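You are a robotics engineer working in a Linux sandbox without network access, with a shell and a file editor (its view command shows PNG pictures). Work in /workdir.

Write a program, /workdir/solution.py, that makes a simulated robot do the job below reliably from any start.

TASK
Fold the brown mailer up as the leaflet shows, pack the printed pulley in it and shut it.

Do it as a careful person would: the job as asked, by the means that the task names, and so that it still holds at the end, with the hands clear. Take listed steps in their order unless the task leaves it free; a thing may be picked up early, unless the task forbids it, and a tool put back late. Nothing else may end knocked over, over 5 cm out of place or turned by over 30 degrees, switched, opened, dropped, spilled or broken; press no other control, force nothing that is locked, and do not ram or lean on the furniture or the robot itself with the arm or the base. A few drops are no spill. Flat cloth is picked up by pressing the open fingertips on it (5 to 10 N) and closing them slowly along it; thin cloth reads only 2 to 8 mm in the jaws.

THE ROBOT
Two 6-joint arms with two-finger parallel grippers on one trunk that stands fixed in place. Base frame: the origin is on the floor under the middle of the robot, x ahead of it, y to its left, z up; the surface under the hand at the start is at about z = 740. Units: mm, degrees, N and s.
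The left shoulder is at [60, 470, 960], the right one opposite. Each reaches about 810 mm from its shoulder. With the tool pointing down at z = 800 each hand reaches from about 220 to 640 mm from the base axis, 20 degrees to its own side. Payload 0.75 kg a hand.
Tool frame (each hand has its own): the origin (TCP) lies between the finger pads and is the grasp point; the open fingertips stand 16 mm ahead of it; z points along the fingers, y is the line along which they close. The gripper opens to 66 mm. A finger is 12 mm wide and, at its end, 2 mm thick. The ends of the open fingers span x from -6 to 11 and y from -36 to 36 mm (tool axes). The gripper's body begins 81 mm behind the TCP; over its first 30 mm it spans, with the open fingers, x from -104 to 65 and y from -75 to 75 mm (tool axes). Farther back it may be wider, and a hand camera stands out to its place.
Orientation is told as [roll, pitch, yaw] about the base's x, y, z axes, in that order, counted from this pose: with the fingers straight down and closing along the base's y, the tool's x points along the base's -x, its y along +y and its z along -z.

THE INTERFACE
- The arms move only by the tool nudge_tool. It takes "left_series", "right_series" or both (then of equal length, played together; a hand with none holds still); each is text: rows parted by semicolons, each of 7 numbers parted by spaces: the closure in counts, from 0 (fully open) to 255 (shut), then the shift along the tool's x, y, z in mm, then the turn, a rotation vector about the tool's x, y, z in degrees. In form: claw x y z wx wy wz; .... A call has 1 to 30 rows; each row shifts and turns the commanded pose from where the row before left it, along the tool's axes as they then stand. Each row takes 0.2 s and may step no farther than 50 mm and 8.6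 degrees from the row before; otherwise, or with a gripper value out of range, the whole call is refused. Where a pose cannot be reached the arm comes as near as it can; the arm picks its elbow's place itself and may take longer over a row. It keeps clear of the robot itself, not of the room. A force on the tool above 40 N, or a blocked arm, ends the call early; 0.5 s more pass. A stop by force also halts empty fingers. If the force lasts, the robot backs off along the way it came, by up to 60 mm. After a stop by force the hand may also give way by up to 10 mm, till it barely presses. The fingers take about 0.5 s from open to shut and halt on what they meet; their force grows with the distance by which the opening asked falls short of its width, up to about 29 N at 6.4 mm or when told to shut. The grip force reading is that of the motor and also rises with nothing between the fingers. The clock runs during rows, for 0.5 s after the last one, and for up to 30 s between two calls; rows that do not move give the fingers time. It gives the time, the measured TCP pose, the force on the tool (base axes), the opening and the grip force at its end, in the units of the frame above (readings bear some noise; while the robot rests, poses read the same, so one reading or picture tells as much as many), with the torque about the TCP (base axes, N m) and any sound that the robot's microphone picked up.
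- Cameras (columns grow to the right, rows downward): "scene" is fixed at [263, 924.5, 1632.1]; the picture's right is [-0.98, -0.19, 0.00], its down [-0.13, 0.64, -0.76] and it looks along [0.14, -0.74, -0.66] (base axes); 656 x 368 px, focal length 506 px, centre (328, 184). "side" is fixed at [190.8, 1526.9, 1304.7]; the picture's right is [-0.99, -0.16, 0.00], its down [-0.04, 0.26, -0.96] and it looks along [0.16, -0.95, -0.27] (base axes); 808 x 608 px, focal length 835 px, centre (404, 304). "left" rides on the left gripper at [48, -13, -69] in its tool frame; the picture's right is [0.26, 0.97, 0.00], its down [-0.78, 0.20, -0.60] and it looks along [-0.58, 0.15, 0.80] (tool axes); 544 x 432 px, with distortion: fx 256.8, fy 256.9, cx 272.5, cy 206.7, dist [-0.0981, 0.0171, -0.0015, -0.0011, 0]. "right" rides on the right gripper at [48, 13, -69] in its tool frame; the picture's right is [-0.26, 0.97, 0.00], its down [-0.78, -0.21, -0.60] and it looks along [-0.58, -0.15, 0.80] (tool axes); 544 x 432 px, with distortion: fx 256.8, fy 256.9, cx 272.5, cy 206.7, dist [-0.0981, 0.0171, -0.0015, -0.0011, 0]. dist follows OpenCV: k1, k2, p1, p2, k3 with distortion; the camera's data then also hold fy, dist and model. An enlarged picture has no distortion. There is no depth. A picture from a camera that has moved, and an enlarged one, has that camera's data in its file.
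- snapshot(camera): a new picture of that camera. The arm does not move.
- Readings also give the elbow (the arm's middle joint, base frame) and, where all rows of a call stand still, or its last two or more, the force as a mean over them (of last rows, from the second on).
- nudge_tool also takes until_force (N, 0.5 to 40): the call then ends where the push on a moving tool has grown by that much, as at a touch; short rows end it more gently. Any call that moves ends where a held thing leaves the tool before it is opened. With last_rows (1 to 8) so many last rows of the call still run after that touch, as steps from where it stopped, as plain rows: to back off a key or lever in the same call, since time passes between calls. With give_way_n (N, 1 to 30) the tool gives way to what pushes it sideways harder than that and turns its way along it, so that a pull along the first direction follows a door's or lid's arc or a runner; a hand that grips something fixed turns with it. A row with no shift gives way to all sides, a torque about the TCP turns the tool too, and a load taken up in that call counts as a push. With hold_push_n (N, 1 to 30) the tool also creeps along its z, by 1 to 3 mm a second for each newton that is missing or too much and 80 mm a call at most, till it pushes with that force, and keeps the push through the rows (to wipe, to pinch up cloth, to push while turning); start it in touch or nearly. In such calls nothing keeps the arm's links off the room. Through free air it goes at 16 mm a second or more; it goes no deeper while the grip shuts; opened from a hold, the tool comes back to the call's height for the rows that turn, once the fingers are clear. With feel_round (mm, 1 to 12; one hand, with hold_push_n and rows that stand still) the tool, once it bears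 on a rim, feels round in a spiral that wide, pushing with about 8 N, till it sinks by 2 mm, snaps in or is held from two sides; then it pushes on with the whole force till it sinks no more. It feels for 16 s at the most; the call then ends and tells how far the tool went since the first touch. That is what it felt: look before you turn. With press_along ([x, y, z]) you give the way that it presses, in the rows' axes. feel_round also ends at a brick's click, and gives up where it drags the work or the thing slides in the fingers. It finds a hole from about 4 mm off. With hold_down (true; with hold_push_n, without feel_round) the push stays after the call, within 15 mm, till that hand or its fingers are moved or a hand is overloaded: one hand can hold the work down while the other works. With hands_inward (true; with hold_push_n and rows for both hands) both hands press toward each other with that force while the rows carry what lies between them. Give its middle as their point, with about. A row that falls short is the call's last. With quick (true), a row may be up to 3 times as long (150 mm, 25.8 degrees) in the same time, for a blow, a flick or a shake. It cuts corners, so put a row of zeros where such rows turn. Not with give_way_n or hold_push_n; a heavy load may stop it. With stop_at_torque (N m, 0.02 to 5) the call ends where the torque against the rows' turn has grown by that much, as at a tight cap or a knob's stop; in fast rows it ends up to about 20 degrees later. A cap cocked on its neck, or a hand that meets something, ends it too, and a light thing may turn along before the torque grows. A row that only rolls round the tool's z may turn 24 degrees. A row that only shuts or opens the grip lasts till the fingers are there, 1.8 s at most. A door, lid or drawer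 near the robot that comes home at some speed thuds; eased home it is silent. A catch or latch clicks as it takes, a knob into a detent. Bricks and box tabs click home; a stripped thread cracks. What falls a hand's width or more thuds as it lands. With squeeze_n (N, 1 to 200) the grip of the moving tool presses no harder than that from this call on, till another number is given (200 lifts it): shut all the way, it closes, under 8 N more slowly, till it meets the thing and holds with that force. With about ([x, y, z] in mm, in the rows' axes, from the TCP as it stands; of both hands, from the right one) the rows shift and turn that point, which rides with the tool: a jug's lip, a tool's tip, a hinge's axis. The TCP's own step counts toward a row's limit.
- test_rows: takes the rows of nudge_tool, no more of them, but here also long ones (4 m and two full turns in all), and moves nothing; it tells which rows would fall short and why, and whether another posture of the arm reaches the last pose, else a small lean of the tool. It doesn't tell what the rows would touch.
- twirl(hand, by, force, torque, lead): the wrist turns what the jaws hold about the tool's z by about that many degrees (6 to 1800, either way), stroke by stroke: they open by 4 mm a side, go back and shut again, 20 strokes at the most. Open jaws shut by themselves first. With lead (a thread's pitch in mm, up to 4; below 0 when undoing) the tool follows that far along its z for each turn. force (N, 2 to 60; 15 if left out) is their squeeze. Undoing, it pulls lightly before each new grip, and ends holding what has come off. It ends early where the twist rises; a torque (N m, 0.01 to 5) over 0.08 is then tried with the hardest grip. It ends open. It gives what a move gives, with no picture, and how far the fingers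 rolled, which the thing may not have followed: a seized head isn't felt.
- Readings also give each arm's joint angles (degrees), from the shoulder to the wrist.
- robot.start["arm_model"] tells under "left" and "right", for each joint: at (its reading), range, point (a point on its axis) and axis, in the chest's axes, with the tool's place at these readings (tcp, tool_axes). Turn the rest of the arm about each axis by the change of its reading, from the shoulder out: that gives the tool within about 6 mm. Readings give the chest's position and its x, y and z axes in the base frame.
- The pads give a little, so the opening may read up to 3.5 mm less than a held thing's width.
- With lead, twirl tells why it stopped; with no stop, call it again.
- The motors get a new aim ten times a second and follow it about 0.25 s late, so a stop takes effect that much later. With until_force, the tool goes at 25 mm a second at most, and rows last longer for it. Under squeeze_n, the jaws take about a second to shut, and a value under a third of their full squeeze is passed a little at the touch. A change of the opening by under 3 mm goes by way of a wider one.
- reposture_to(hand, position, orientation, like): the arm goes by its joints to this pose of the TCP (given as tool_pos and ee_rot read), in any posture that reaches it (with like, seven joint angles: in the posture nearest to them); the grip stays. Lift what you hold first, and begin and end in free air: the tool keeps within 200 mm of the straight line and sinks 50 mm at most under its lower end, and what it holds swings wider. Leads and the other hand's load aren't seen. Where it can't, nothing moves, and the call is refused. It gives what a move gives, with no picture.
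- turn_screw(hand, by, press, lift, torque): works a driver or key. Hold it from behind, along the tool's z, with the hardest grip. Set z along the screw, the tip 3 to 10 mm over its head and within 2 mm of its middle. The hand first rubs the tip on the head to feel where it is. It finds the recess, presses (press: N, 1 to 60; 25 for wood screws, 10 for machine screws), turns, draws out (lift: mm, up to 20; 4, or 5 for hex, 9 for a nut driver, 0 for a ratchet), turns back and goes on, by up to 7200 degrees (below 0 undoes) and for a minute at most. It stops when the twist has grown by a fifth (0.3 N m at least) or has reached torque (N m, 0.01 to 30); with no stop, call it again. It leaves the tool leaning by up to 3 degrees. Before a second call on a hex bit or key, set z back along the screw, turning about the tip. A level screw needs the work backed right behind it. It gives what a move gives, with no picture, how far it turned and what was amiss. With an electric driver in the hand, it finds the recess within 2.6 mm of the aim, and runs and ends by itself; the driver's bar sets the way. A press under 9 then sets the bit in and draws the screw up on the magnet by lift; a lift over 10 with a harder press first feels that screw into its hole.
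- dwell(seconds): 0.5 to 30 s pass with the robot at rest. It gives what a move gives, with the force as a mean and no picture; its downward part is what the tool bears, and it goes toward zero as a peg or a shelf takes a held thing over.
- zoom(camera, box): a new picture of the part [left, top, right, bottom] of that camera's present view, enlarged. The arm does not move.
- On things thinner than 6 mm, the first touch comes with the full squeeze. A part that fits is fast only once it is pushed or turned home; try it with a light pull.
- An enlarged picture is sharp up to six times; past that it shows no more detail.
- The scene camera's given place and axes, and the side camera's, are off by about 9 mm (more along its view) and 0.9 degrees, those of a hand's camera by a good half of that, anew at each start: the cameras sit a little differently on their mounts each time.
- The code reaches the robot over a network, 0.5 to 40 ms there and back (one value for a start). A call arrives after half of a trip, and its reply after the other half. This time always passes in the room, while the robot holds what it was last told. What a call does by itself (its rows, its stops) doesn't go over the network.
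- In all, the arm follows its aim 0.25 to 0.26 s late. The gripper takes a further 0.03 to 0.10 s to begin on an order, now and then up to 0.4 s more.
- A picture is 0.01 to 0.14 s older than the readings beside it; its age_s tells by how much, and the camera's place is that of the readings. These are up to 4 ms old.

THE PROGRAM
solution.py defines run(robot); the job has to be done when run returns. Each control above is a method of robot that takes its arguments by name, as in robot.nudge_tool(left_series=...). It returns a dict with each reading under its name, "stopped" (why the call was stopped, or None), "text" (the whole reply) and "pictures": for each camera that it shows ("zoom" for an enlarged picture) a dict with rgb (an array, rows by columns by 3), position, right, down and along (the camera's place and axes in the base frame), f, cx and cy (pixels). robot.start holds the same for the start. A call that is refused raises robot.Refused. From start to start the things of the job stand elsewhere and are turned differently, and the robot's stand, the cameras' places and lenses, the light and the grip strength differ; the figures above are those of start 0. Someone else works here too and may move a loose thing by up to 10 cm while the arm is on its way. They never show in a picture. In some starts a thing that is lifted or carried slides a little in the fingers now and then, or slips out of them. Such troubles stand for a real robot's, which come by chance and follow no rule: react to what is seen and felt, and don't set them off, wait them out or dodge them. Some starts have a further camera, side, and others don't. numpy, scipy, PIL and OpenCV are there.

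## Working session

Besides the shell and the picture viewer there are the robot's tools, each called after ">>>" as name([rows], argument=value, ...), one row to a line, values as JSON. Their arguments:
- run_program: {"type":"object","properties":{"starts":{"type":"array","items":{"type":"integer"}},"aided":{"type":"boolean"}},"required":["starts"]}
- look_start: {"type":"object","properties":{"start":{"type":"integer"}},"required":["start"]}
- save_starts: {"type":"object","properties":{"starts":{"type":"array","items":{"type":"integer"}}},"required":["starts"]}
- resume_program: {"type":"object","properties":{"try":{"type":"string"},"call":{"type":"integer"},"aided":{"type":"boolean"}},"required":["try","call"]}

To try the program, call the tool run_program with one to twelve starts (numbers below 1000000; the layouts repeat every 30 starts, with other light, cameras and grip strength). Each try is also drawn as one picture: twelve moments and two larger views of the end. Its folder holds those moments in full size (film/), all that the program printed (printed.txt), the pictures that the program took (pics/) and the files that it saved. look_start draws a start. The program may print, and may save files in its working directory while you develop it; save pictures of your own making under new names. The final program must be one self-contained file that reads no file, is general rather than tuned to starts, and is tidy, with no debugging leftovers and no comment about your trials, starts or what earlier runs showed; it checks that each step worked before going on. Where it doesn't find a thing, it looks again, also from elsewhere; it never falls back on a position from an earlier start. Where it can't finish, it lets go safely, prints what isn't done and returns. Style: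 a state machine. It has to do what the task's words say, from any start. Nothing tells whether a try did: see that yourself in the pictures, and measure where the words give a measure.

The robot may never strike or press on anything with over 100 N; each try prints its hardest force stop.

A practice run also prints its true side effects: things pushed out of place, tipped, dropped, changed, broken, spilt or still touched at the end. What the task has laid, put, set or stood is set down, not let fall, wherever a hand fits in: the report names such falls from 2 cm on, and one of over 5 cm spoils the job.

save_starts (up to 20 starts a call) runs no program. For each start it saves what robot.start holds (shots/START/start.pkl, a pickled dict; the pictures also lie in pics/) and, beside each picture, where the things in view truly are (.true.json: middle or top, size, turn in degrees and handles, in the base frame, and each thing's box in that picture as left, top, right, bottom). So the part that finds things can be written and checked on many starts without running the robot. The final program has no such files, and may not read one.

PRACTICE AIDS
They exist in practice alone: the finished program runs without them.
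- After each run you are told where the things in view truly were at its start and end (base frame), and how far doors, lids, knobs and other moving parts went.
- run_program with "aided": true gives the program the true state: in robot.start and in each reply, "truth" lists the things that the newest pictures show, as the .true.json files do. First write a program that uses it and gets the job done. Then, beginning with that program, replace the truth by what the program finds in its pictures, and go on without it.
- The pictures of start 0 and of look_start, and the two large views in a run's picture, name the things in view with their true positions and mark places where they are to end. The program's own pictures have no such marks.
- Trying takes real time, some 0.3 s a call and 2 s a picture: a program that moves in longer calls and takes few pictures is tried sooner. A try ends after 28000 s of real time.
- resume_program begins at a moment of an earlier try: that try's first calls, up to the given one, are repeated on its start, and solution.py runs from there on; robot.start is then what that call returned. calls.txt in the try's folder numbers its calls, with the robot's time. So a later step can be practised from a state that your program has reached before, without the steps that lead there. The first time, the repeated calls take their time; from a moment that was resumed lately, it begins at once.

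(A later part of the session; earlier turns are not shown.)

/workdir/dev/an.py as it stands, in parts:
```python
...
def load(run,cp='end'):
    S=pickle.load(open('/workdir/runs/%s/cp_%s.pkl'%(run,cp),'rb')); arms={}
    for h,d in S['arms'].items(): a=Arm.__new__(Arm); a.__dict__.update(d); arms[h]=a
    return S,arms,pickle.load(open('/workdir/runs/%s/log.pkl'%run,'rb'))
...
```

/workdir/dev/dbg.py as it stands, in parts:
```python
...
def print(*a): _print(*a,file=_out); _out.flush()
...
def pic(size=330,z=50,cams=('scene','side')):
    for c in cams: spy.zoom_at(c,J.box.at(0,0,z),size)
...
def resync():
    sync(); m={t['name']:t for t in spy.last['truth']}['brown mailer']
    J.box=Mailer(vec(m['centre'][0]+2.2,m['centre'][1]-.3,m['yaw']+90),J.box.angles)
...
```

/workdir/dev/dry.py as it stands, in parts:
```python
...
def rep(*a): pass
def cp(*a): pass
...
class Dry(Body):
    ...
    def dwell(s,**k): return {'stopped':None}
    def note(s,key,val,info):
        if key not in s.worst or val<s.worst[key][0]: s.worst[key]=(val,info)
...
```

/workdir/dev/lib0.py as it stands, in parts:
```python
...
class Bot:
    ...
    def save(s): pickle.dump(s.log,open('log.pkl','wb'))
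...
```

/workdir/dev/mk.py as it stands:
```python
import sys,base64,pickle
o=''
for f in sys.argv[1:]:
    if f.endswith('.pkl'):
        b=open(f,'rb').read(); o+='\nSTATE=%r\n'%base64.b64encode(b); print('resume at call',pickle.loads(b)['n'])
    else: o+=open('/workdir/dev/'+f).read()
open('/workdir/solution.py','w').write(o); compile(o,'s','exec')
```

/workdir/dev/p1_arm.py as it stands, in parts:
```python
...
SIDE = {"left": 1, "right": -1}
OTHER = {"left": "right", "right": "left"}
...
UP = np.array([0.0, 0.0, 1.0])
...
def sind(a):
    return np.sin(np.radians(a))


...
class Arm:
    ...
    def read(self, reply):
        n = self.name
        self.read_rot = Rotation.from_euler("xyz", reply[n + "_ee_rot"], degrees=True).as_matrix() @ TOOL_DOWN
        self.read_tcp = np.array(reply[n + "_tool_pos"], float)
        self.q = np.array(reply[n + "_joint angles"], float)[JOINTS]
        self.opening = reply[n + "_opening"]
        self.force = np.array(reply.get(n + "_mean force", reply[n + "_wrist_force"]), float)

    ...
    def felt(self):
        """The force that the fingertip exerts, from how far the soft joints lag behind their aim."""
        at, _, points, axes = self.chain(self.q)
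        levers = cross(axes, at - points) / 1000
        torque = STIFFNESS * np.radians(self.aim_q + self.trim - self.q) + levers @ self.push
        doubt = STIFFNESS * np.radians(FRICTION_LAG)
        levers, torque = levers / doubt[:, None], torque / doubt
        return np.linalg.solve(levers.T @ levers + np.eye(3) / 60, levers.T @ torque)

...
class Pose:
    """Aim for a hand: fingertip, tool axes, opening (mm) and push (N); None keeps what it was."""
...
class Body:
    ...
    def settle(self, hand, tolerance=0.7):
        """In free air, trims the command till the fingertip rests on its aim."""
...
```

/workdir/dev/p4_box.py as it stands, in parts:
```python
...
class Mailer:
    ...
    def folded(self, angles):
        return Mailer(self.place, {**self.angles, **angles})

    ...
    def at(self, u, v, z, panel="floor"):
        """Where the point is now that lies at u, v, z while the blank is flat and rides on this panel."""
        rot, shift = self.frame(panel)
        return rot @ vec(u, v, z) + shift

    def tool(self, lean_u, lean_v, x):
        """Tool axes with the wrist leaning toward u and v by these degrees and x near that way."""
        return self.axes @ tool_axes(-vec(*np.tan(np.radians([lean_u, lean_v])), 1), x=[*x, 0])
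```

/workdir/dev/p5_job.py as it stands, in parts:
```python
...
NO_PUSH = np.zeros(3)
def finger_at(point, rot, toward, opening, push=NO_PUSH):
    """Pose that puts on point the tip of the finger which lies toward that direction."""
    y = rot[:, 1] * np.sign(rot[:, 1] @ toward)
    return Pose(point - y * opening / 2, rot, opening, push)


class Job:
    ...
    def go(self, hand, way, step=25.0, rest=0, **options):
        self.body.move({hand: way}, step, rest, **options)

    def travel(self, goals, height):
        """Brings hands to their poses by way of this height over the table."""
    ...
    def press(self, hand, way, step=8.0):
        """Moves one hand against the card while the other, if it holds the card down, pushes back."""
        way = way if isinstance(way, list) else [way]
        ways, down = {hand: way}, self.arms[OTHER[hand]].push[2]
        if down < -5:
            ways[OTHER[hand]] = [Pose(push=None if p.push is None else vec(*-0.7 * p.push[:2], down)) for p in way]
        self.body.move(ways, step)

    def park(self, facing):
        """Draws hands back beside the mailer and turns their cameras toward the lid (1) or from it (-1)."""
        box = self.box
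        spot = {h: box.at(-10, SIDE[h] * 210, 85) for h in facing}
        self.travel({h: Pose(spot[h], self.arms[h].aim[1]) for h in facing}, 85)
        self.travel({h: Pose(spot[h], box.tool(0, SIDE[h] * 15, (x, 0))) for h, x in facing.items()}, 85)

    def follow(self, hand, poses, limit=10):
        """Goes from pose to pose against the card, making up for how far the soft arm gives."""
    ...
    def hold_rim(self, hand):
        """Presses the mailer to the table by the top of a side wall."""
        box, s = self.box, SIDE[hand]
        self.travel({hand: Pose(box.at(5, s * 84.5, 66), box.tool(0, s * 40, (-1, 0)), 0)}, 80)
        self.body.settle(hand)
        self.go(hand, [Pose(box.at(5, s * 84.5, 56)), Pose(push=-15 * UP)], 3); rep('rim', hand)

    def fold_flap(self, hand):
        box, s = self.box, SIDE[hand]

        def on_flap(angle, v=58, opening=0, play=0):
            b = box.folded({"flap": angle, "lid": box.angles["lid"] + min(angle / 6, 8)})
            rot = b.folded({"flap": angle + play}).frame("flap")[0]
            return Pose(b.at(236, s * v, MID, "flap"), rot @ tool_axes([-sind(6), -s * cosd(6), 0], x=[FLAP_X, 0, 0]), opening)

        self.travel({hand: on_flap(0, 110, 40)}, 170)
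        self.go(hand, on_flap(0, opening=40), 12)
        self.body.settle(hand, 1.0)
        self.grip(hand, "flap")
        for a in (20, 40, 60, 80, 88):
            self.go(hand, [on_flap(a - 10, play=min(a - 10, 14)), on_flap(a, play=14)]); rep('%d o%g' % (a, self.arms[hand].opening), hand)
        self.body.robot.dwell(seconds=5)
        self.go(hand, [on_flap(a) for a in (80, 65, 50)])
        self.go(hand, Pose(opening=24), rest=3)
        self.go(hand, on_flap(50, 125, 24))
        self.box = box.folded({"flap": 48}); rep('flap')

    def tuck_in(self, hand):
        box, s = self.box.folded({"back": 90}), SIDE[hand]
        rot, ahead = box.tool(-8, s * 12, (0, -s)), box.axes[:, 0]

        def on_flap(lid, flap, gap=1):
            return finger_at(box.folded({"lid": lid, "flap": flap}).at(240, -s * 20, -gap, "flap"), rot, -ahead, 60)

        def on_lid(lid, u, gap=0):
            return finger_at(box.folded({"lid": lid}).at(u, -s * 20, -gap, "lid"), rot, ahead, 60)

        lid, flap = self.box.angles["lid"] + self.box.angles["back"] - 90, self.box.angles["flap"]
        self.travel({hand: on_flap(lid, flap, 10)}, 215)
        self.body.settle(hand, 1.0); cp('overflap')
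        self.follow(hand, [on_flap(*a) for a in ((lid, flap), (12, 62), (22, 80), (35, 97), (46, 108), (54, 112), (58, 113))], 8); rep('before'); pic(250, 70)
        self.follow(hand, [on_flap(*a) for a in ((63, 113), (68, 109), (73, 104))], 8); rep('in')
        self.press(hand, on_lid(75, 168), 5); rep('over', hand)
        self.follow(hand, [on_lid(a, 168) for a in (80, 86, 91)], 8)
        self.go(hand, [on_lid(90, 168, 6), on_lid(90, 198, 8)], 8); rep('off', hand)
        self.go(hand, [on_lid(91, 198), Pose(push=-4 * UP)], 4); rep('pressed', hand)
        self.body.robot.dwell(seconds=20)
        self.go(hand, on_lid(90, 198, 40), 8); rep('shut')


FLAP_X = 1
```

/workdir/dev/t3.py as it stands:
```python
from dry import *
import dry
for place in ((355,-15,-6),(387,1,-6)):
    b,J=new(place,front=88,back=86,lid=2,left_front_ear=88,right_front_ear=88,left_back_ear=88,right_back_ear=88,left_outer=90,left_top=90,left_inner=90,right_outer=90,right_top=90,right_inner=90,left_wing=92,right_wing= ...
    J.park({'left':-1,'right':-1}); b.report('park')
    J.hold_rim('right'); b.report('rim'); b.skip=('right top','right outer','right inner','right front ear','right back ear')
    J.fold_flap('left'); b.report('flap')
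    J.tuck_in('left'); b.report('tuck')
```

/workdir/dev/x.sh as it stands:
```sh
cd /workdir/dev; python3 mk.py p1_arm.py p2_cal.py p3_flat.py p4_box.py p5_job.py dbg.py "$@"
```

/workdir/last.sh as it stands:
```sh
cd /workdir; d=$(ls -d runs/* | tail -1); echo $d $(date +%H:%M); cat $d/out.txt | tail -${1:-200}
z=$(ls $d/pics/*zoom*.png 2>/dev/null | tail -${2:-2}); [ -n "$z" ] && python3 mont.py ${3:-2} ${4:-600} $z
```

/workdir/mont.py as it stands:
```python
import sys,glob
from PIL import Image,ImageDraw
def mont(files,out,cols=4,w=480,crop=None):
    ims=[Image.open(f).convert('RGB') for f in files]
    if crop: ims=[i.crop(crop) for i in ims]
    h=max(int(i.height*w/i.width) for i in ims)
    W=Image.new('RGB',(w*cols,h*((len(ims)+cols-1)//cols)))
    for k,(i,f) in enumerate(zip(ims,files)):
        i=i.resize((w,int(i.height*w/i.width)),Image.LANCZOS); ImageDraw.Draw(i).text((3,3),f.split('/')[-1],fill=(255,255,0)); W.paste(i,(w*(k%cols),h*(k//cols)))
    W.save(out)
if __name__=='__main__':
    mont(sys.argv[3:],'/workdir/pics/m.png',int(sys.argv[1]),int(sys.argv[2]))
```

```bash
cd /workdir; sh last.sh 60 4 2 500
```

```text
runs/040_start1 19:18
rim #336 R [8 -82 58] lag [-2.7 -2.6 -1.8] box 380,0,-5 t0 F=90 B=85 rfe=90 rbe=90 lo=90 lt=81 li=98 ro=90 rt=84 ri=96 lw=91 rw=94
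grip 2.2 #343 L [64 59 185] lag [0.4 -0.8 -1.6] lbe=89
20 o2.2 #344 L [46 58 181] lag [2.4 -0.0 0.8] box 381,0,-6 t0 lid=3 flap=33
40 o2.2 #345 L [33 58 174] lag [2.0 0.1 1.9] lid=7 flap=52
60 o2.2 #346 L [23 57 166] lag [4 1.5 2.2] lid=10 flap=71 rt=88 ri=93
80 o2.2 #347 L [20 57 157] lag [5 1.3 3] box 382,0,-6 t0 lid=12 flap=88
88 o2.8 #348 L [19 56 155] lag [5 1.8 1.8] box 382,0,-7 t1 flap=92 lw=99
flap #352 L [30 126 173] lag [-0.6 -0.6 -0.9] R [8 -82 57] lag [-3 -2.1 -0.6] box 383,0,-7 t0 lid=4 flap=51 rt=89 ri=91 lw=91
CHECKPOINT flap 352
CHECKPOINT overflap 355
f[-1.6 2.0 2.4] #356 L [68 -16 186] lag [-2.3 -4 -2.7] 
f[-0.9 1.1 3.0] #357 L [37 -16 172] lag [-1.7 -4 -0.7] B=90 lid=13 flap=59
f[-0.5 -0.4 1.2] #358 L [24 -15 158] lag [-7 -5 -6] lid=18 flap=76 rt=91 ri=89
f[0.7 -1.0 0.2] #359 L [0.2 -23 132] lag [1.0 2.5 -5] B=91 lid=30 flap=93
f[0.5 0.6 0.5] #360 L [-7 -24 110] lag [1.5 4 -4] lid=36 flap=105
f[-2.1 2.9 1.1] #361 L [-1.3 -20 99] lag [-9 0.4 -6] lid=26 flap=62
f[-0.9 0.8 -2.2] #362 L [-6 -19 95] lag [-6 -0.9 -9] lid=30 flap=54
before #362 L [-6 -19 95] lag [-6 -0.9 -9] R [10 -81 57] lag [-4 -3 -1.0] 
f[0.6 -2.2 -8] #365 L [-4 -20 93] lag [-9 -0.3 -15] box 382,0,-7 t0 flap=58
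f[-1.2 -2.4 -11] #366 L [-1.0 -20 88] lag [-16 0.3 -19] box 382,0,-6 t0 flap=67
f[-1.3 -4 -15] #367 L [-0.6 -21 86] lag [-19 0.8 -25] flap=69
in #367 L [-0.6 -21 86] lag [-19 0.8 -25] R [10 -82 57] lag [-4 -2.6 -0.5] 
over #368 L [-9 -18 87] lag [-25 -1.6 -20] box 374,4,-5 t0 
f[-5 -1.0 -13] #369 L [-12 -18 85] lag [-24 -2.0 -23] lid=32 flap=64
f[-3 -5 -18] #370 L [-11 -18 85] lag [-25 -2.0 -29] 
f[-1.5 -6 -20] #371 L [-10 -19 84] lag [-26 -1.3 -34] flap=68
off #372 L [-25 -13 85] lag [-41 -7 -25] box 358,11,-1 t0 
pressed #373 L [-25 -14 84] lag [-42 -6 -34] 
shut #375 L [-39 -6 90] lag [-28 -14 1.9] R [-7 -73 55] lag [14 -11 1.1] box 338,17,3 t0 lid=23
STOP stopped in row 4 (left hand): the held thing left the tool; 
   self.play({h: r + r[-1:] * rest for h, r in rows.items()}, options)
    ~~~~~~~~~^^^^^^^^^^^^^^^^^^^^^^^^^^^^^^^^^^^^^^^^^^^^^^^^^^^^^^^^^^
  File "solution.py", line 293, in play
    raise Trouble(stop)
<run_path>.Trouble: stopped in row 4 (left hand): the held thing left the tool; the commanded pose is now the measured one

fail #376 L [-63 -20 93] lag [0.0 0.0 0.0] R [6 -84 51] lag [0.0 0.0 0.0] box 306,8,-5 t0 lid=16 flap=57
CHECKPOINT end 378
```

View /workdir/pics/m.png

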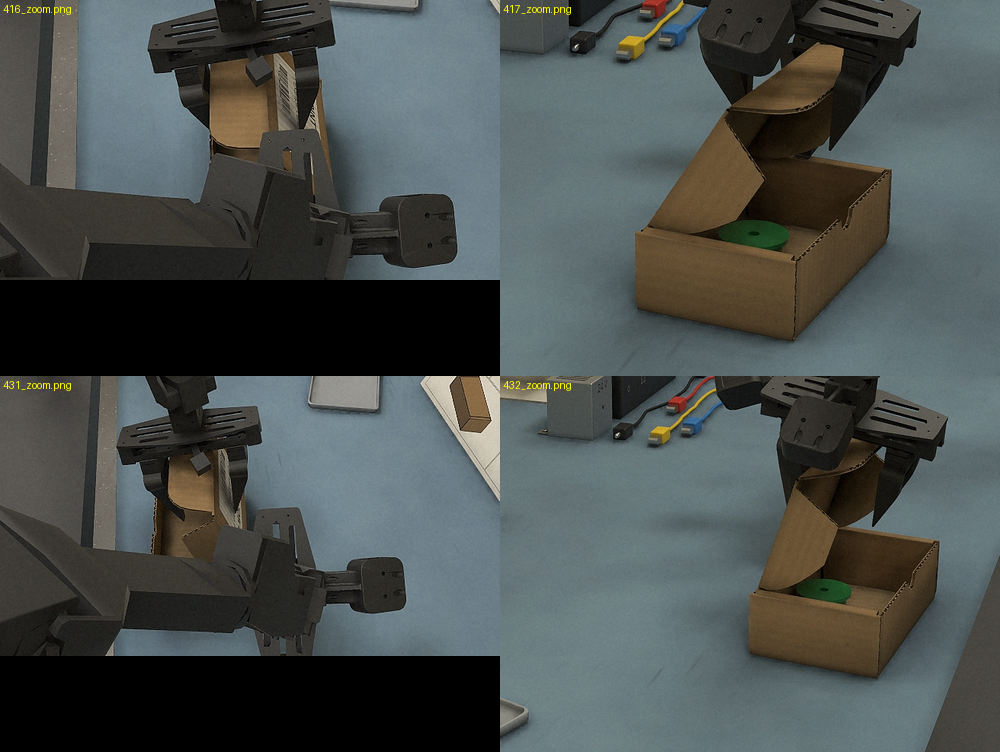

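```bash
cd /workdir; python3 - <<'E'
import pickle
L=pickle.load(open('runs/040_start1/log.pkl','rb'))
for n,name,k,r in L:
    if 355<=n<=362:
        T={t['name']:t for t in r['truth']}
        print(n,r['clock'],r['left_wrist_force'],r['left_opening'],{a[13:]:t['now'] for a,t in T.items() if 'now' in t and any(w in a for w in('lid','flap','back wall','top'))},T['brown mailer']['centre'],T['brown mailer']['yaw'])
E
```

```text
355 668.1 [-2.6, 4.3, -0.3] 59.9 {'right wall top': 89.4, 'tuck flap': 50.6, 'right lid wing': 94.3, 'lid': 3.8, 'back wall': 85.2, 'left lid wing': 90.8, 'left wall top': 80.9} [383.0, 0.0, 741.0] -97.0
356 669.1 [-6.7, 8.1, -0.7] 59.9 {'right wall top': 89.4, 'tuck flap': 50.7, 'right lid wing': 94.3, 'lid': 4.9, 'back wall': 85.2, 'left lid wing': 90.8, 'left wall top': 80.9} [383.0, 0.0, 741.0] -97.0
357 670.6 [7.4, -8.4, 1.9] 59.9 {'right wall top': 90.4, 'tuck flap': 58.8, 'right lid wing': 94.3, 'lid': 13.1, 'back wall': 89.6, 'left lid wing': 90.8, 'left wall top': 80.9} [383.0, 0.0, 741.0] -97.0
358 672.0 [5.8, -5.9, 3.8] 59.9 {'right wall top': 91.3, 'tuck flap': 75.5, 'right lid wing': 94.3, 'lid': 18.5, 'back wall': 90.4, 'left lid wing': 90.8, 'left wall top': 80.9} [383.0, 0.0, 741.0] -97.0
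359 673.3 [4.6, -4.5, 3.9] 60.2 {'right wall top': 91.9, 'right lid wing': 94.3, 'tuck flap': 93.2, 'lid': 29.7, 'back wall': 91.4, 'left lid wing': 90.8, 'left wall top': 80.9} [383.0, 0.0, 741.0] -97.0
360 674.5 [1.0, 0.7, 5.4] 60.2 {'right wall top': 91.9, 'right lid wing': 94.2, 'tuck flap': 105.3, 'lid': 35.7, 'left lid wing': 90.7, 'back wall': 91.4, 'left wall top': 80.9} [383.0, 0.0, 741.0] -97.0
361 676.1 [1.7, -0.4, 2.5] 59.9 {'right wall top': 92.0, 'right lid wing': 94.2, 'lid': 26.2, 'tuck flap': 61.6, 'left lid wing': 90.7, 'back wall': 91.5, 'left wall top': 80.9} [383.0, 0.0, 741.0] -97.0
362 677.4 [4.1, -5.4, 8.1] 61.6 {'right wall top': 92.0, 'right lid wing': 94.2, 'lid': 30.5, 'tuck flap': 54.4, 'left lid wing': 90.7, 'back wall': 91.5, 'left wall top': 80.9} [383.0, 0.0, 741.0] -97.0
```

```bash
cd /workdir; python3 - <<'E'
from PIL import Image
a=Image.open('runs/040_start1/pics/417_zoom.png').crop((190,250,520,480)).resize((990,690),Image.LANCZOS); a.save('pics/m.png')
import pickle,numpy as np
L=pickle.load(open('runs/040_start1/log.pkl','rb'))
for n,name,k,r in L:
    if n==360:
        for t in r['truth']:
            if any(w in t['name'] for w in('wing','inner','top','lid','flap')): print({a:b for a,b in t.items() if a not in('box','boxes')})
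E
```

```text
{'name': 'brown mailer right wall top', 'centre': [373.0, -84.0, 794.0], 'moves': 'turns', 'axis': [-0.99, 0.12, 0.0], 'pivot': [373.0, -88.0, 794.0], 'now': 91.9, 'shut_open': [90.0, 0.0]}
{'name': 'brown mailer right lid wing', 'centre': [379.0, -76.0, 826.0], 'handles': [[359.0, -72.0, 825.0]], 'moves': 'turns', 'axis': [0.6, -0.07, -0.8], 'pivot': [396.0, -79.0, 835.0], 'now': 94.2, 'shut_open': [90.0, 0.0]}
{'name': 'brown mailer tuck flap', 'centre': [358.0, 2.0, 860.0], 'handles': [[349.0, 4.0, 848.0]], 'moves': 'turns', 'axis': [-0.12, -0.99, 0.0], 'pivot': [372.0, 1.0, 878.0], 'now': 105.3, 'shut_open': [90.0, 0.0]}
{'name': 'brown mailer right inner wall', 'centre': [373.0, -81.0, 768.0], 'handles': [[373.0, -82.0, 750.0]], 'moves': 'turns', 'axis': [-0.99, 0.12, 0.0], 'pivot': [373.0, -81.0, 794.0], 'now': 88.6, 'shut_open': [90.0, 0.0]}
{'name': 'brown mailer lid', 'centre': [404.0, -3.0, 836.0], 'moves': 'turns', 'axis': [-0.12, -0.99, 0.0], 'pivot': [435.0, -6.0, 794.0], 'now': 35.7, 'shut_open': [90.0, 0.0]}
{'name': 'brown mailer left lid wing', 'centre': [397.0, 75.0, 826.0], 'handles': [[376.0, 77.0, 825.0]], 'moves': 'turns', 'axis': [-0.6, 0.07, 0.8], 'pivot': [414.0, 74.0, 835.0], 'now': 90.7, 'shut_open': [90.0, 0.0]}
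{'name': 'brown mailer left wall top', 'centre': [393.0, 84.0, 795.0], 'moves': 'turns', 'axis': [0.99, -0.12, 0.0], 'pivot': [393.0, 88.0, 794.0], 'now': 80.9, 'shut_open': [90.0, 0.0]}
{'name': 'brown mailer left inner wall', 'centre': [392.0, 81.0, 770.0], 'handles': [[392.0, 80.0, 751.0]], 'moves': 'turns', 'axis': [0.99, -0.12, 0.0], 'pivot': [392.0, 81.0, 796.0], 'now': 98.3, 'shut_open': [90.0, 0.0]}
```

View /workdir/pics/m.png

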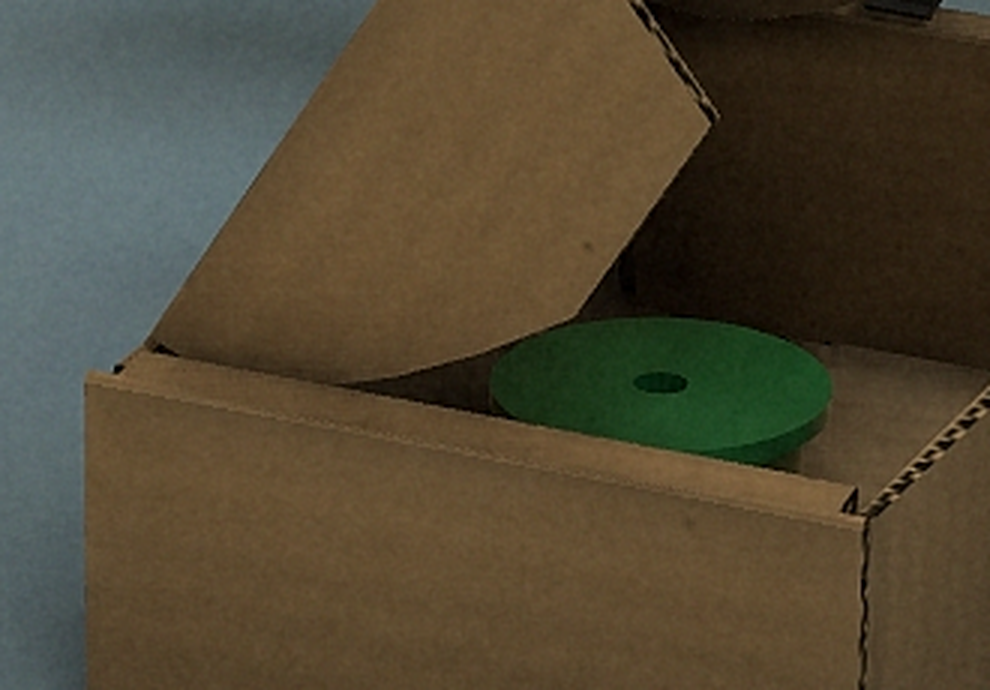

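```bash
cd /workdir/dev; cat > e.py <<'E'
def exp():
    hand='left'; box, s = J.box.folded({"back": 90}), 1
    rot, ahead = box.tool(-8, s * 12, (0, -s)), box.axes[:, 0]
    def on_lid(lid, u, gap=0):
        return finger_at(box.folded({"lid": lid}).at(u, 0, -gap, "lid"), rot, -ahead, 60)
    J.travel({hand:on_lid(0,195,8)},205)
    for a in (15,25,32,38,45,55,65):
        J.follow(hand,[on_lid(a,195)],5)
        if a==38: spy.snapshot(camera='right'); pic(200,70)
E
sh x.sh e.py ../runs/040_start1/cp_overflap.pkl
```

```text
resume at call 355
```

>>> resume_program(try="040_start1", call=355, aided=true)

```text
start 1: the program ran to its end; ended at 677 s after 11 calls; force stops 0; side effects: po box lid is still touched; po box right roll is still touched; picture: runs/041_start1/film.png
truly, at the start (base frame, mm): brown mailer middle [393.0, 18.0, 741.0], turned -96.0 degrees; printed pulley middle [562.0, 301.0, 756.0], turned 72.0 degrees; brown mailer inside top [397.0, 17.0, 743.0], turned -96.0 degrees; brown mailer right front ear middle [304.0, -83.0, 741.0], turned to -0.0 degrees (shut 90.0, open 0.0); brown mailer right outer wall middle [382.0, -97.0, 741.0], turned to -0.0 degrees (shut 90.0, open 0.0); brown mailer right wall top middle [379.0, -127.0, 741.0], turned to 0.0 degrees (shut 90.0, open 0.0); brown mailer right inner wall middle [376.0, -156.0, 741.0], turned to 0.0 degrees (shut 90.0, open 0.0); brown mailer front wall middle [313.0, 25.0, 741.0], turned to 0.0 degrees (shut 90.0, open 0.0); brown mailer right back ear middle [461.0, -98.0, 741.0], turned to 0.0 degrees (shut 90.0, open 0.0); brown mailer back wall middle [473.0, 10.0, 741.0], turned to -0.0 degrees (shut 90.0, open 0.0); brown mailer left inner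 wall middle [410.0, 191.0, 741.0], turned to 0.0 degrees (shut 90.0, open 0.0); brown mailer left wall top middle [407.0, 162.0, 741.0], turned to 0.0 degrees (shut 90.0, open 0.0); brown mailer left front ear middle [325.0, 133.0, 741.0], turned to -0.0 degrees (shut 90.0, open 0.0); brown mailer left outer wall middle [404.0, 132.0, 741.0], turned to -0.0 degrees (shut 90.0, open 0.0); brown mailer right lid wing middle [543.0, -94.0, 741.0], turned to 0.0 degrees (shut 90.0, open 0.0); brown mailer lid middle [552.0, 2.0, 741.0], turned to -0.0 degrees (shut 90.0, open 0.0)
truly, at the end (base frame, mm): brown mailer middle [383.0, 0.0, 741.0], turned -97.0 degrees; printed pulley middle [394.0, -5.0, 755.0], turned -3.0 degrees; brown mailer inside top [386.0, -1.0, 743.0], turned -97.0 degrees; brown mailer right wall top middle [373.0, -84.0, 794.0], turned to 91.6 degrees (shut 90.0, open 0.0); brown mailer right lid wing middle [370.0, -75.0, 801.0], turned to 94.3 degrees (shut 90.0, open 0.0); brown mailer lid middle [388.0, -1.0, 818.0], turned to 61.8 degrees (shut 90.0, open 0.0); brown mailer right outer wall middle [372.0, -88.0, 768.0], turned to 90.4 degrees (shut 90.0, open 0.0); brown mailer right inner wall middle [373.0, -81.0, 768.0], turned to 88.9 degrees (shut 90.0, open 0.0); brown mailer right back ear middle [402.0, -88.0, 766.0], turned to 89.9 degrees (shut 90.0, open 0.0); brown mailer tuck flap middle [321.0, 7.0, 832.0], turned to 50.6 degrees (shut 90.0, open 0.0); brown mailer left lid wing middle [388.0, 76.0, 801.0], turned to 90.7 degrees (shut 90.0, open 0.0); brown mailer back wall middle [435.0, -6.0, 768.0], turned to 91.5 degrees (shut 90.0, open 0.0); brown mailer left wall top middle [392.0, 84.0, 795.0], turned to 80.9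 degrees (shut 90.0, open 0.0); brown mailer front wall middle [329.0, 6.0, 768.0], turned to 89.7 degrees (shut 90.0, open 0.0); brown mailer left inner wall middle [392.0, 81.0, 770.0], turned to 98.2 degrees (shut 90.0, open 0.0); brown mailer left outer wall middle [393.0, 88.0, 768.0], turned to 89.5 degrees (shut 90.0, open 0.0)
truly, parts that move: brown mailer right front ear turns from 90 (shut) to 0 (open) degrees: -0 at the start, -0 to -0 on the way, -0 at the end; brown mailer right outer wall turns from 90 (shut) to 0 (open) degrees: -0 at the start, -0 to 90.5 on the way, 90.4 at the end; brown mailer right wall top turns from 90 (shut) to 0 (open) degrees: 0 at the start, 0 to 91.6 on the way, 91.6 at the end; brown mailer right inner wall turns from 90 (shut) to 0 (open) degrees: 0 at the start, 0 to 98.4 on the way, 88.9 at the end; brown mailer front wall turns from 90 (shut) to 0 (open) degrees: 0 at the start, 0 to 89.7 on the way, 89.7 at the end; brown mailer right back ear turns from 90 (shut) to 0 (open) degrees: 0 at the start, 0 to 90.1 on the way, 89.9 at the end; brown mailer back wall turns from 90 (shut) to 0 (open) degrees: -0 at the start, -0 to 91.5 on the way, 91.5 at the end; brown mailer left inner wall turns from 90 (shut) to 0 (open) degrees: 0 at the start, 0 to 98.3 on the way, 98.2 at the end
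```

```bash
cd /workdir; sh last.sh 60 4 2 500; python3 mont.py 2 600 $(ls runs/041_start1/pics/*.png | tail -3)
```

```text
runs/041_start1 19:23
f[-0.2 0.6 0.6] #357 L [61 1.8 142] lag [1.2 -1.8 2.2] box 383,0,-7 t0 F=90 B=92 lid=17 flap=51 lbe=90 rbe=90 lt=81 li=98 ro=90 rt=91 ri=89 lw=91 rw=94
f[-1.0 1.3 2.3] #358 L [52 2.3 138] lag [-3 -2.3 0.4] lid=23
f[-1.2 1.1 3] #359 L [43 2.2 134] lag [-4 -2.2 -0.3] lid=29
f[-1.0 0.4 2.3] #360 L [38 2.0 132] lag [-7 -2.0 -3.0] lid=32
f[-1.4 0.3 2.6] #364 L [28 2.3 125] lag [-5 -2.3 -2.9] lid=40
f[-1.7 0.7 3] #365 L [15 0.4 113] lag [-2.4 -0.4 -3] lid=52
f[-1.3 0.5 2.6] #366 L [7 -0.5 100] lag [-1.6 0.5 -3] lid=62 lo=90
CHECKPOINT end 366
```

View /workdir/pics/m.png

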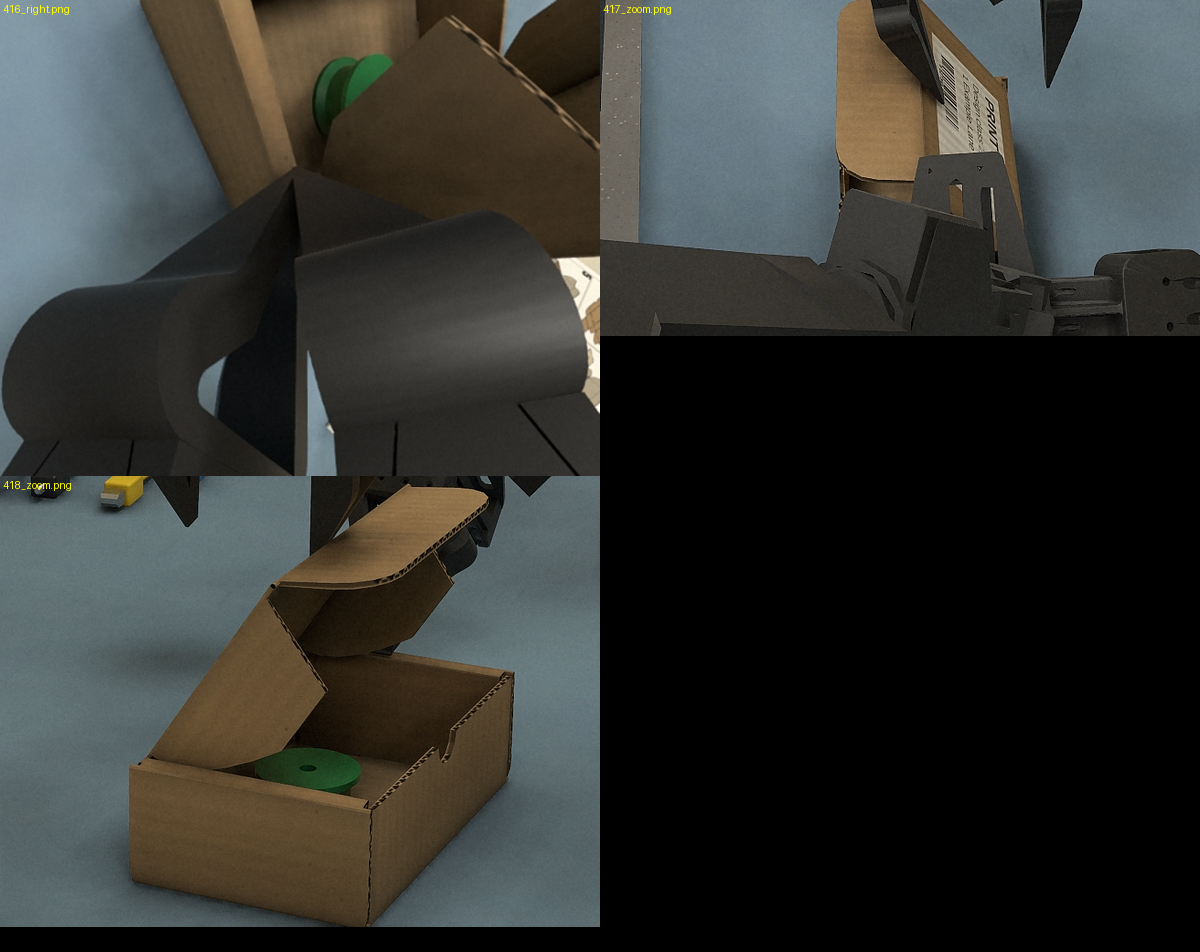

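```bash
cd /workdir/dev; python3 - <<'E'
s=open('p1_arm.py').read()
s=s.replace("np.radians(self.aim_q + self.trim - self.q)","np.radians(self.aim_q - self.q)")
open('p1_arm.py','w').write(s)
s=open('p5_job.py').read()
s=s[:s.index("    def tuck_in")]+'''    def tuck_in(self, hand):
        box, s, arm = self.box.folded({"back": 91}), SIDE[hand], self.arms[hand]
        ahead, opening = box.axes[:, 0], 40

        def leaning(lean):
            return box.tool(lean, s * np.interp(lean, [-14, 20], [6, 26]), (0, -s))

        def astride(lid, flap, gap=0):
            """One finger on the flap and the other on the lid."""
            lean = 90 - lid - np.degrees(np.arcsin(28 * sind(flap) / opening))
            point = box.folded({"lid": lid, "flap": flap}).at(238, 0, -gap, "flap")
            return finger_at(point, leaning(np.clip(lean, -14, 20)), -ahead, opening)

        def on_lid(lid, u, gap=0):
            return finger_at(box.folded({"lid": lid}).at(u, 0, -gap, "lid"), leaning(-14), ahead, opening)

        lid, flap = self.box.angles["lid"] + self.box.angles["back"] - 91, self.box.angles["flap"]
        self.travel({hand: astride(lid, flap, 10)}, 215)
        self.body.settle(hand, 1.0); cp('overflap')
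        self.follow(hand, [astride(*a) for a in ((lid + 3, flap + 5), (12, 70), (22, 86), (33, 100), (44, 108), (52, 112), (56, 114), (56, 114))], 10); rep('before'); pic(250, 70); self.body.robot.snapshot(camera=OTHER[hand])
        self.follow(hand, [astride(*a) for a in ((62, 114), (68, 109))], 10); rep('in')
        self.follow(hand, [on_lid(72, 180), on_lid(74, 190), on_lid(80, 188), on_lid(86, 188), on_lid(90, 188)], 10)
        self.press(hand, [on_lid(89, 188, 6), on_lid(89, 202, 8)], 8); rep('off', hand)
        self.go(hand, [on_lid(90, 202), Pose(push=-4 * UP)], 4); rep('pressed', hand)
        self.body.robot.dwell(seconds=20)
        self.go(hand, on_lid(89, 202, 40), 8); rep('shut')


FLAP_X = 1
'''
open('p5_job.py','w').write(s)
s=open('dry.py').read()
s=s.replace("    def note(","    def snapshot(s,**k): pass\n    def note(")
open('dry.py','w').write(s)
E
python3 t3.py | grep -v rim
cat > e.py <<'E'
def exp():
    J.tuck_in('left'); J.park({'left':-1,'right':-1}); spy.dwell(seconds=10); pic(250); rep('end')
E
sh x.sh e.py ../runs/040_start1/cp_flap.pkl
```

```text
(355, -15, -6)
== park rows 9 | 
== flap rows 64 | L>flap 0 tip grip:111; L>left wing 4 finger fold_flap:350
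== tuck rows 70 | L>lid 0 tip press:36; L>flap 0 tip press:36
(387, 1, -6)
== park rows 9 | 
== flap rows 64 | L>flap 0 tip grip:111; L>left wing 4 finger fold_flap:350
== tuck rows 67 | L>lid 0 tip press:36; L>flap 0 tip press:36
resume at call 352
```

>>> resume_program(try="040_start1", call=352, aided=true)

```text
start 1: the program ran to its end; ended at 726 s after 30 calls; force stops 0; side effects: none; picture: runs/042_start1/film.png
truly, at the start (base frame, mm): brown mailer middle [393.0, 18.0, 741.0], turned -96.0 degrees; printed pulley middle [562.0, 301.0, 756.0], turned 72.0 degrees; brown mailer inside top [397.0, 17.0, 743.0], turned -96.0 degrees; brown mailer right front ear middle [304.0, -83.0, 741.0], turned to -0.0 degrees (shut 90.0, open 0.0); brown mailer right outer wall middle [382.0, -97.0, 741.0], turned to -0.0 degrees (shut 90.0, open 0.0); brown mailer right wall top middle [379.0, -127.0, 741.0], turned to 0.0 degrees (shut 90.0, open 0.0); brown mailer right inner wall middle [376.0, -156.0, 741.0], turned to 0.0 degrees (shut 90.0, open 0.0); brown mailer front wall middle [313.0, 25.0, 741.0], turned to 0.0 degrees (shut 90.0, open 0.0); brown mailer right back ear middle [461.0, -98.0, 741.0], turned to 0.0 degrees (shut 90.0, open 0.0); brown mailer back wall middle [473.0, 10.0, 741.0], turned to -0.0 degrees (shut 90.0, open 0.0); brown mailer left inner wall middle [410.0, 191.0, 741.0], turned to 0.0 degrees (shut 90.0, open 0.0); brown mailer left wall top middle [407.0, 162.0, 741.0], turned to 0.0 degrees (shut 90.0, open 0.0); brown mailer left front ear middle [325.0, 133.0, 741.0], turned to -0.0 degrees (shut 90.0, open 0.0); brown mailer left outer wall middle [404.0, 132.0, 741.0], turned to -0.0 degrees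 (shut 90.0, open 0.0); brown mailer right lid wing middle [543.0, -94.0, 741.0], turned to 0.0 degrees (shut 90.0, open 0.0); brown mailer lid middle [552.0, 2.0, 741.0], turned to -0.0 degrees (shut 90.0, open 0.0)
truly, at the end (base frame, mm): brown mailer middle [422.0, 22.0, 741.0], turned -128.0 degrees; printed pulley middle [429.0, 12.0, 755.0], turned -34.0 degrees; brown mailer left front ear middle [450.0, 108.0, 767.0], turned to 89.5 degrees (shut 90.0, open 0.0); brown mailer left lid wing middle [468.0, 84.0, 811.0], turned to 90.5 degrees (shut 90.0, open 0.0); brown mailer left wall top middle [474.0, 90.0, 795.0], turned to 80.9 degrees (shut 90.0, open 0.0); brown mailer left outer wall middle [476.0, 92.0, 768.0], turned to 89.5 degrees (shut 90.0, open 0.0); brown mailer left inner wall middle [472.0, 87.0, 770.0], turned to 98.2 degrees (shut 90.0, open 0.0); brown mailer tuck flap middle [379.0, 56.0, 851.0], turned to 49.3 degrees (shut 90.0, open 0.0); brown mailer right back ear middle [393.0, -63.0, 766.0], turned to 89.5 degrees (shut 90.0, open 0.0); brown mailer front wall middle [379.0, 56.0, 768.0], turned to 89.8 degrees (shut 90.0, open 0.0); brown mailer right wall top middle [369.0, -45.0, 794.0], turned to 90.6 degrees (shut 90.0, open 0.0); brown mailer right lid wing middle [374.0, -36.0, 811.0], turned to 94.0 degrees (shut 90.0, open 0.0); brown mailer right outer wall middle [367.0, -47.0, 768.0], turned to 89.5 degrees (shut 90.0, open 0.0); brown mailer right inner wall middle [372.0, -42.0, 768.0], turned to 88.6 degrees (shut 90.0, open 0.0); brown mailer lid middle [430.0, 16.0, 826.0], turned to 52.3 degrees (shut 90.0, open 0.0); brown mailer right front ear middle [345.0, -26.0, 767.0], turned to 89.5 degrees (shut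 90.0, open 0.0)
truly, parts that move: brown mailer right front ear turns from 90 (shut) to 0 (open) degrees: -0 at the start, -0 to 89.5 on the way, 89.5 at the end; brown mailer right outer wall turns from 90 (shut) to 0 (open) degrees: -0 at the start, -0 to 90.5 on the way, 89.5 at the end; brown mailer right wall top turns from 90 (shut) to 0 (open) degrees: 0 at the start, 0 to 92 on the way, 90.6 at the end; brown mailer right inner wall turns from 90 (shut) to 0 (open) degrees: 0 at the start, 0 to 98.4 on the way, 88.6 at the end; brown mailer front wall turns from 90 (shut) to 0 (open) degrees: 0 at the start, 0 to 89.9 on the way, 89.8 at the end; brown mailer right back ear turns from 90 (shut) to 0 (open) degrees: 0 at the start, 0 to 90.1 on the way, 89.5 at the end; brown mailer back wall turns from 90 (shut) to 0 (open) degrees: -0 at the start, -0 to 91.4 on the way, 91.4 at the end; brown mailer left inner wall turns from 90 (shut) to 0 (open) degrees: 0 at the start, 0 to 98.3 on the way, 98.2 at the end
```

```bash
cd /workdir; sh last.sh 60 4 2 500; python3 mont.py 3 420 $(ls runs/042_start1/pics/*.png | tail -5)
```

```text
runs/042_start1 19:32
CHECKPOINT overflap 355
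f[-0.6 0.1 -2.3] #356 L [50 0.7 171] lag [-3 -0.7 -4] box 383,0,-7 t0 F=90 B=85 lid=7 flap=60 lbe=89 rbe=90 lt=81 li=98 ro=90 rt=89 ri=91 lw=91 rw=94
f[-0.8 0.2 -2.8] #357 L [24 -0.4 156] lag [-1.7 0.4 -2.2] B=87 lid=16 flap=70
f[-0.5 -0.0 -7] #358 L [5 -1.0 138] lag [1.3 1.0 -1.0] B=89 lid=24 flap=83 lo=90
f[1.1 -0.3 -6] #359 L [-15 -2.3 114] lag [9 2.3 5] lid=45 rt=91 ri=89
f[2.9 -0.8 -10] #360 L [-22 -3 102] lag [8 3 2.2] lid=54 flap=88
f[5 -0.9 -12] #361 L [-27 -2.9 88] lag [8 2.9 5] lid=64 flap=90
f[5 -0.1 -9] #362 L [-25 -3.0 82] lag [5 3.0 5] box 384,0,-7 t0 B=86 lid=71 flap=88
f[4 2.4 -6] #363 L [-26 -2.8 81] lag [6 2.8 7] 
before #363 L [-26 -2.8 81] lag [6 2.8 7] R [10 -81 57] lag [-3 -3 -1.1] 
f[1.6 1.3 3] #367 L [-12 18 70] lag [-11 -18 10] box 402,-1,-21 t0 lid=82 flap=72 lfe=90
f[0.9 -1.9 4] #368 L [-13 15 66] lag [-14 -15 4] box 403,-3,-21 t0 lid=85 flap=65
in #368 L [-13 15 66] lag [-14 -15 4] R [8 -81 57] lag [-1.7 -3 -0.9] 
f[-0.9 0.0 0.4] #369 L [-30 -7 79] lag [-6 7 -7] lid=76 flap=53
f[-1.9 1.7 2.7] #370 L [-46 -2.3 72] lag [-0.2 2.3 0.2] B=90 lid=77
f[-0.5 0.7 0.9] #371 L [-48 -1.8 67] lag [2.0 1.8 -3] lid=81
f[1.0 -0.7 -1.7] #372 L [-48 -1.9 58] lag [1.4 1.9 -2.7] lid=86 flap=49
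f[2.6 -2.4 -5] #373 L [-47 -2.7 55] lag [0.4 2.7 -6] flap=36
off #374 L [-59 -0.1 58] lag [-2.0 0.1 1.1] lid=83 flap=43
pressed #375 L [-60 -0.3 52] lag [-1.1 0.3 -2.4] lid=86 flap=45
shut #377 L [-62 -1.7 88] lag [1.5 1.7 3] R [8 -81 57] lag [-2.0 -3 -0.6] lid=64
end #382 L [-9 209 85] lag [-1.0 0.7 0.5] R [-9 -210 85] lag [-1.1 -0.1 -0.1] box 422,22,-38 t0 lid=52 flap=49
CHECKPOINT end 382
```

View /workdir/pics/m.png

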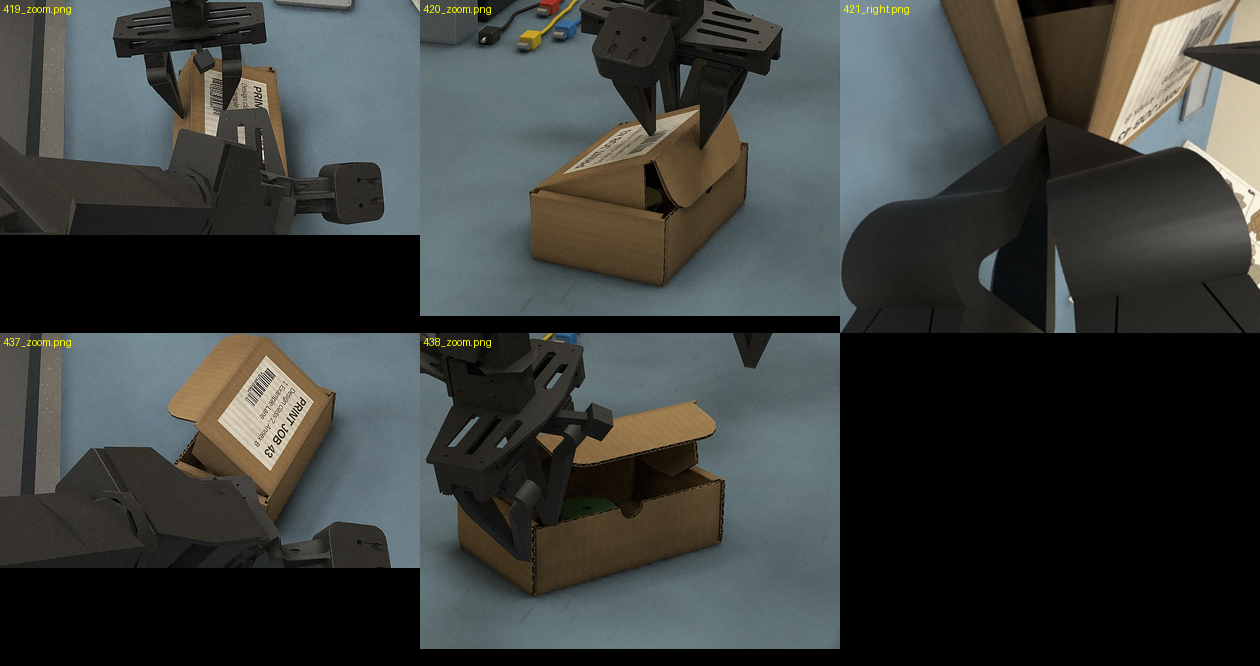

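```bash
cd /workdir/dev; python3 - <<'E'
s=open('p5_job.py').read()
s=s.replace("def on_flap(angle, v=58,","def on_flap(angle, v=61,").replace("for a in (20, 40, 60, 80, 88):","for a in (20, 40, 60, 80, 100, 112):").replace("play=min(a - 10, 14)), on_flap(a, play=14)","play=4), on_flap(a, play=4)").replace("for a in (80, 65, 50)])","for a in (100, 85, 70, 60)])").replace("on_flap(50, 125, 24)","on_flap(60, 125, 24)").replace('{"flap": 48}','{"flap": 59}').replace("min(angle / 6, 8)","min(angle / 6, 6)")
s=s.replace("box.axes[:, 0], 40\n","box.axes[:, 0], 44\n").replace("28 * sind(flap)","30 * sind(flap)").replace('.at(238, 0, -gap, "flap")','.at(np.interp(lid, [15, 40], [244, 240]), -s * 30, -gap, "flap")').replace('.at(u, 0, -gap, "lid")','.at(u, -s * 30, -gap, "lid")')
s=s.replace("((lid + 3, flap + 5), (12, 70), (22, 86), (33, 100), (44, 108), (52, 112), (56, 114), (56, 114))","((lid + 5, flap + 5), (10, 80), (12, 93), (15, 103), (20, 108), (26, 110), (32, 111), (38, 112), (44, 113), (50, 114), (55, 114), (56, 114))")
open('p5_job.py','w').write(s)
E
python3 t3.py | grep -v rim
cat > e.py <<'E'
def exp():
    J.park({'left':-1}); J.hold_rim('right'); J.fold_flap('left'); resync(); cp('flap')
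    J.tuck_in('left'); J.go('right',[Pose(push=NO_PUSH),Pose(J.box.at(5,-130,80))]); spy.dwell(seconds=10); pic(250); rep('end')
E
sh x.sh e.py ../runs/039_start1/cp_packed.pkl
```

```text
(355, -15, -6)
== park rows 9 | 
== flap rows 70 | L>flap 0 tip grip:111; L>left wing 0 finger fold_flap:350
== tuck rows 71 | hands 14 cam rail press:36; L>lid 0 tip press:36; L>flap 0 tip press:36
(387, 1, -6)
== park rows 9 | 
== flap rows 70 | L>flap 0 tip grip:111; L>left wing 0 finger fold_flap:350
== tuck rows 71 | hands 14 cam rail press:36; L>lid 0 tip press:36; L>flap 0 tip press:36
resume at call 328
```

```bash
cd /workdir/dev; sed -i 's/box.tool(0, s \* 40, (-1, 0)), 0)}, 80)/box.tool(0, s * 48, (-1, 0)), 0)}, 80)/' p5_job.py; python3 t3.py | grep tuck; sh x.sh e.py ../runs/039_start1/cp_packed.pkl
```

```text
== tuck rows 71 | L>lid 0 tip press:36; L>flap 0 tip press:36
== tuck rows 71 | L>lid 0 tip press:36; L>flap 0 tip press:36
resume at call 328
```

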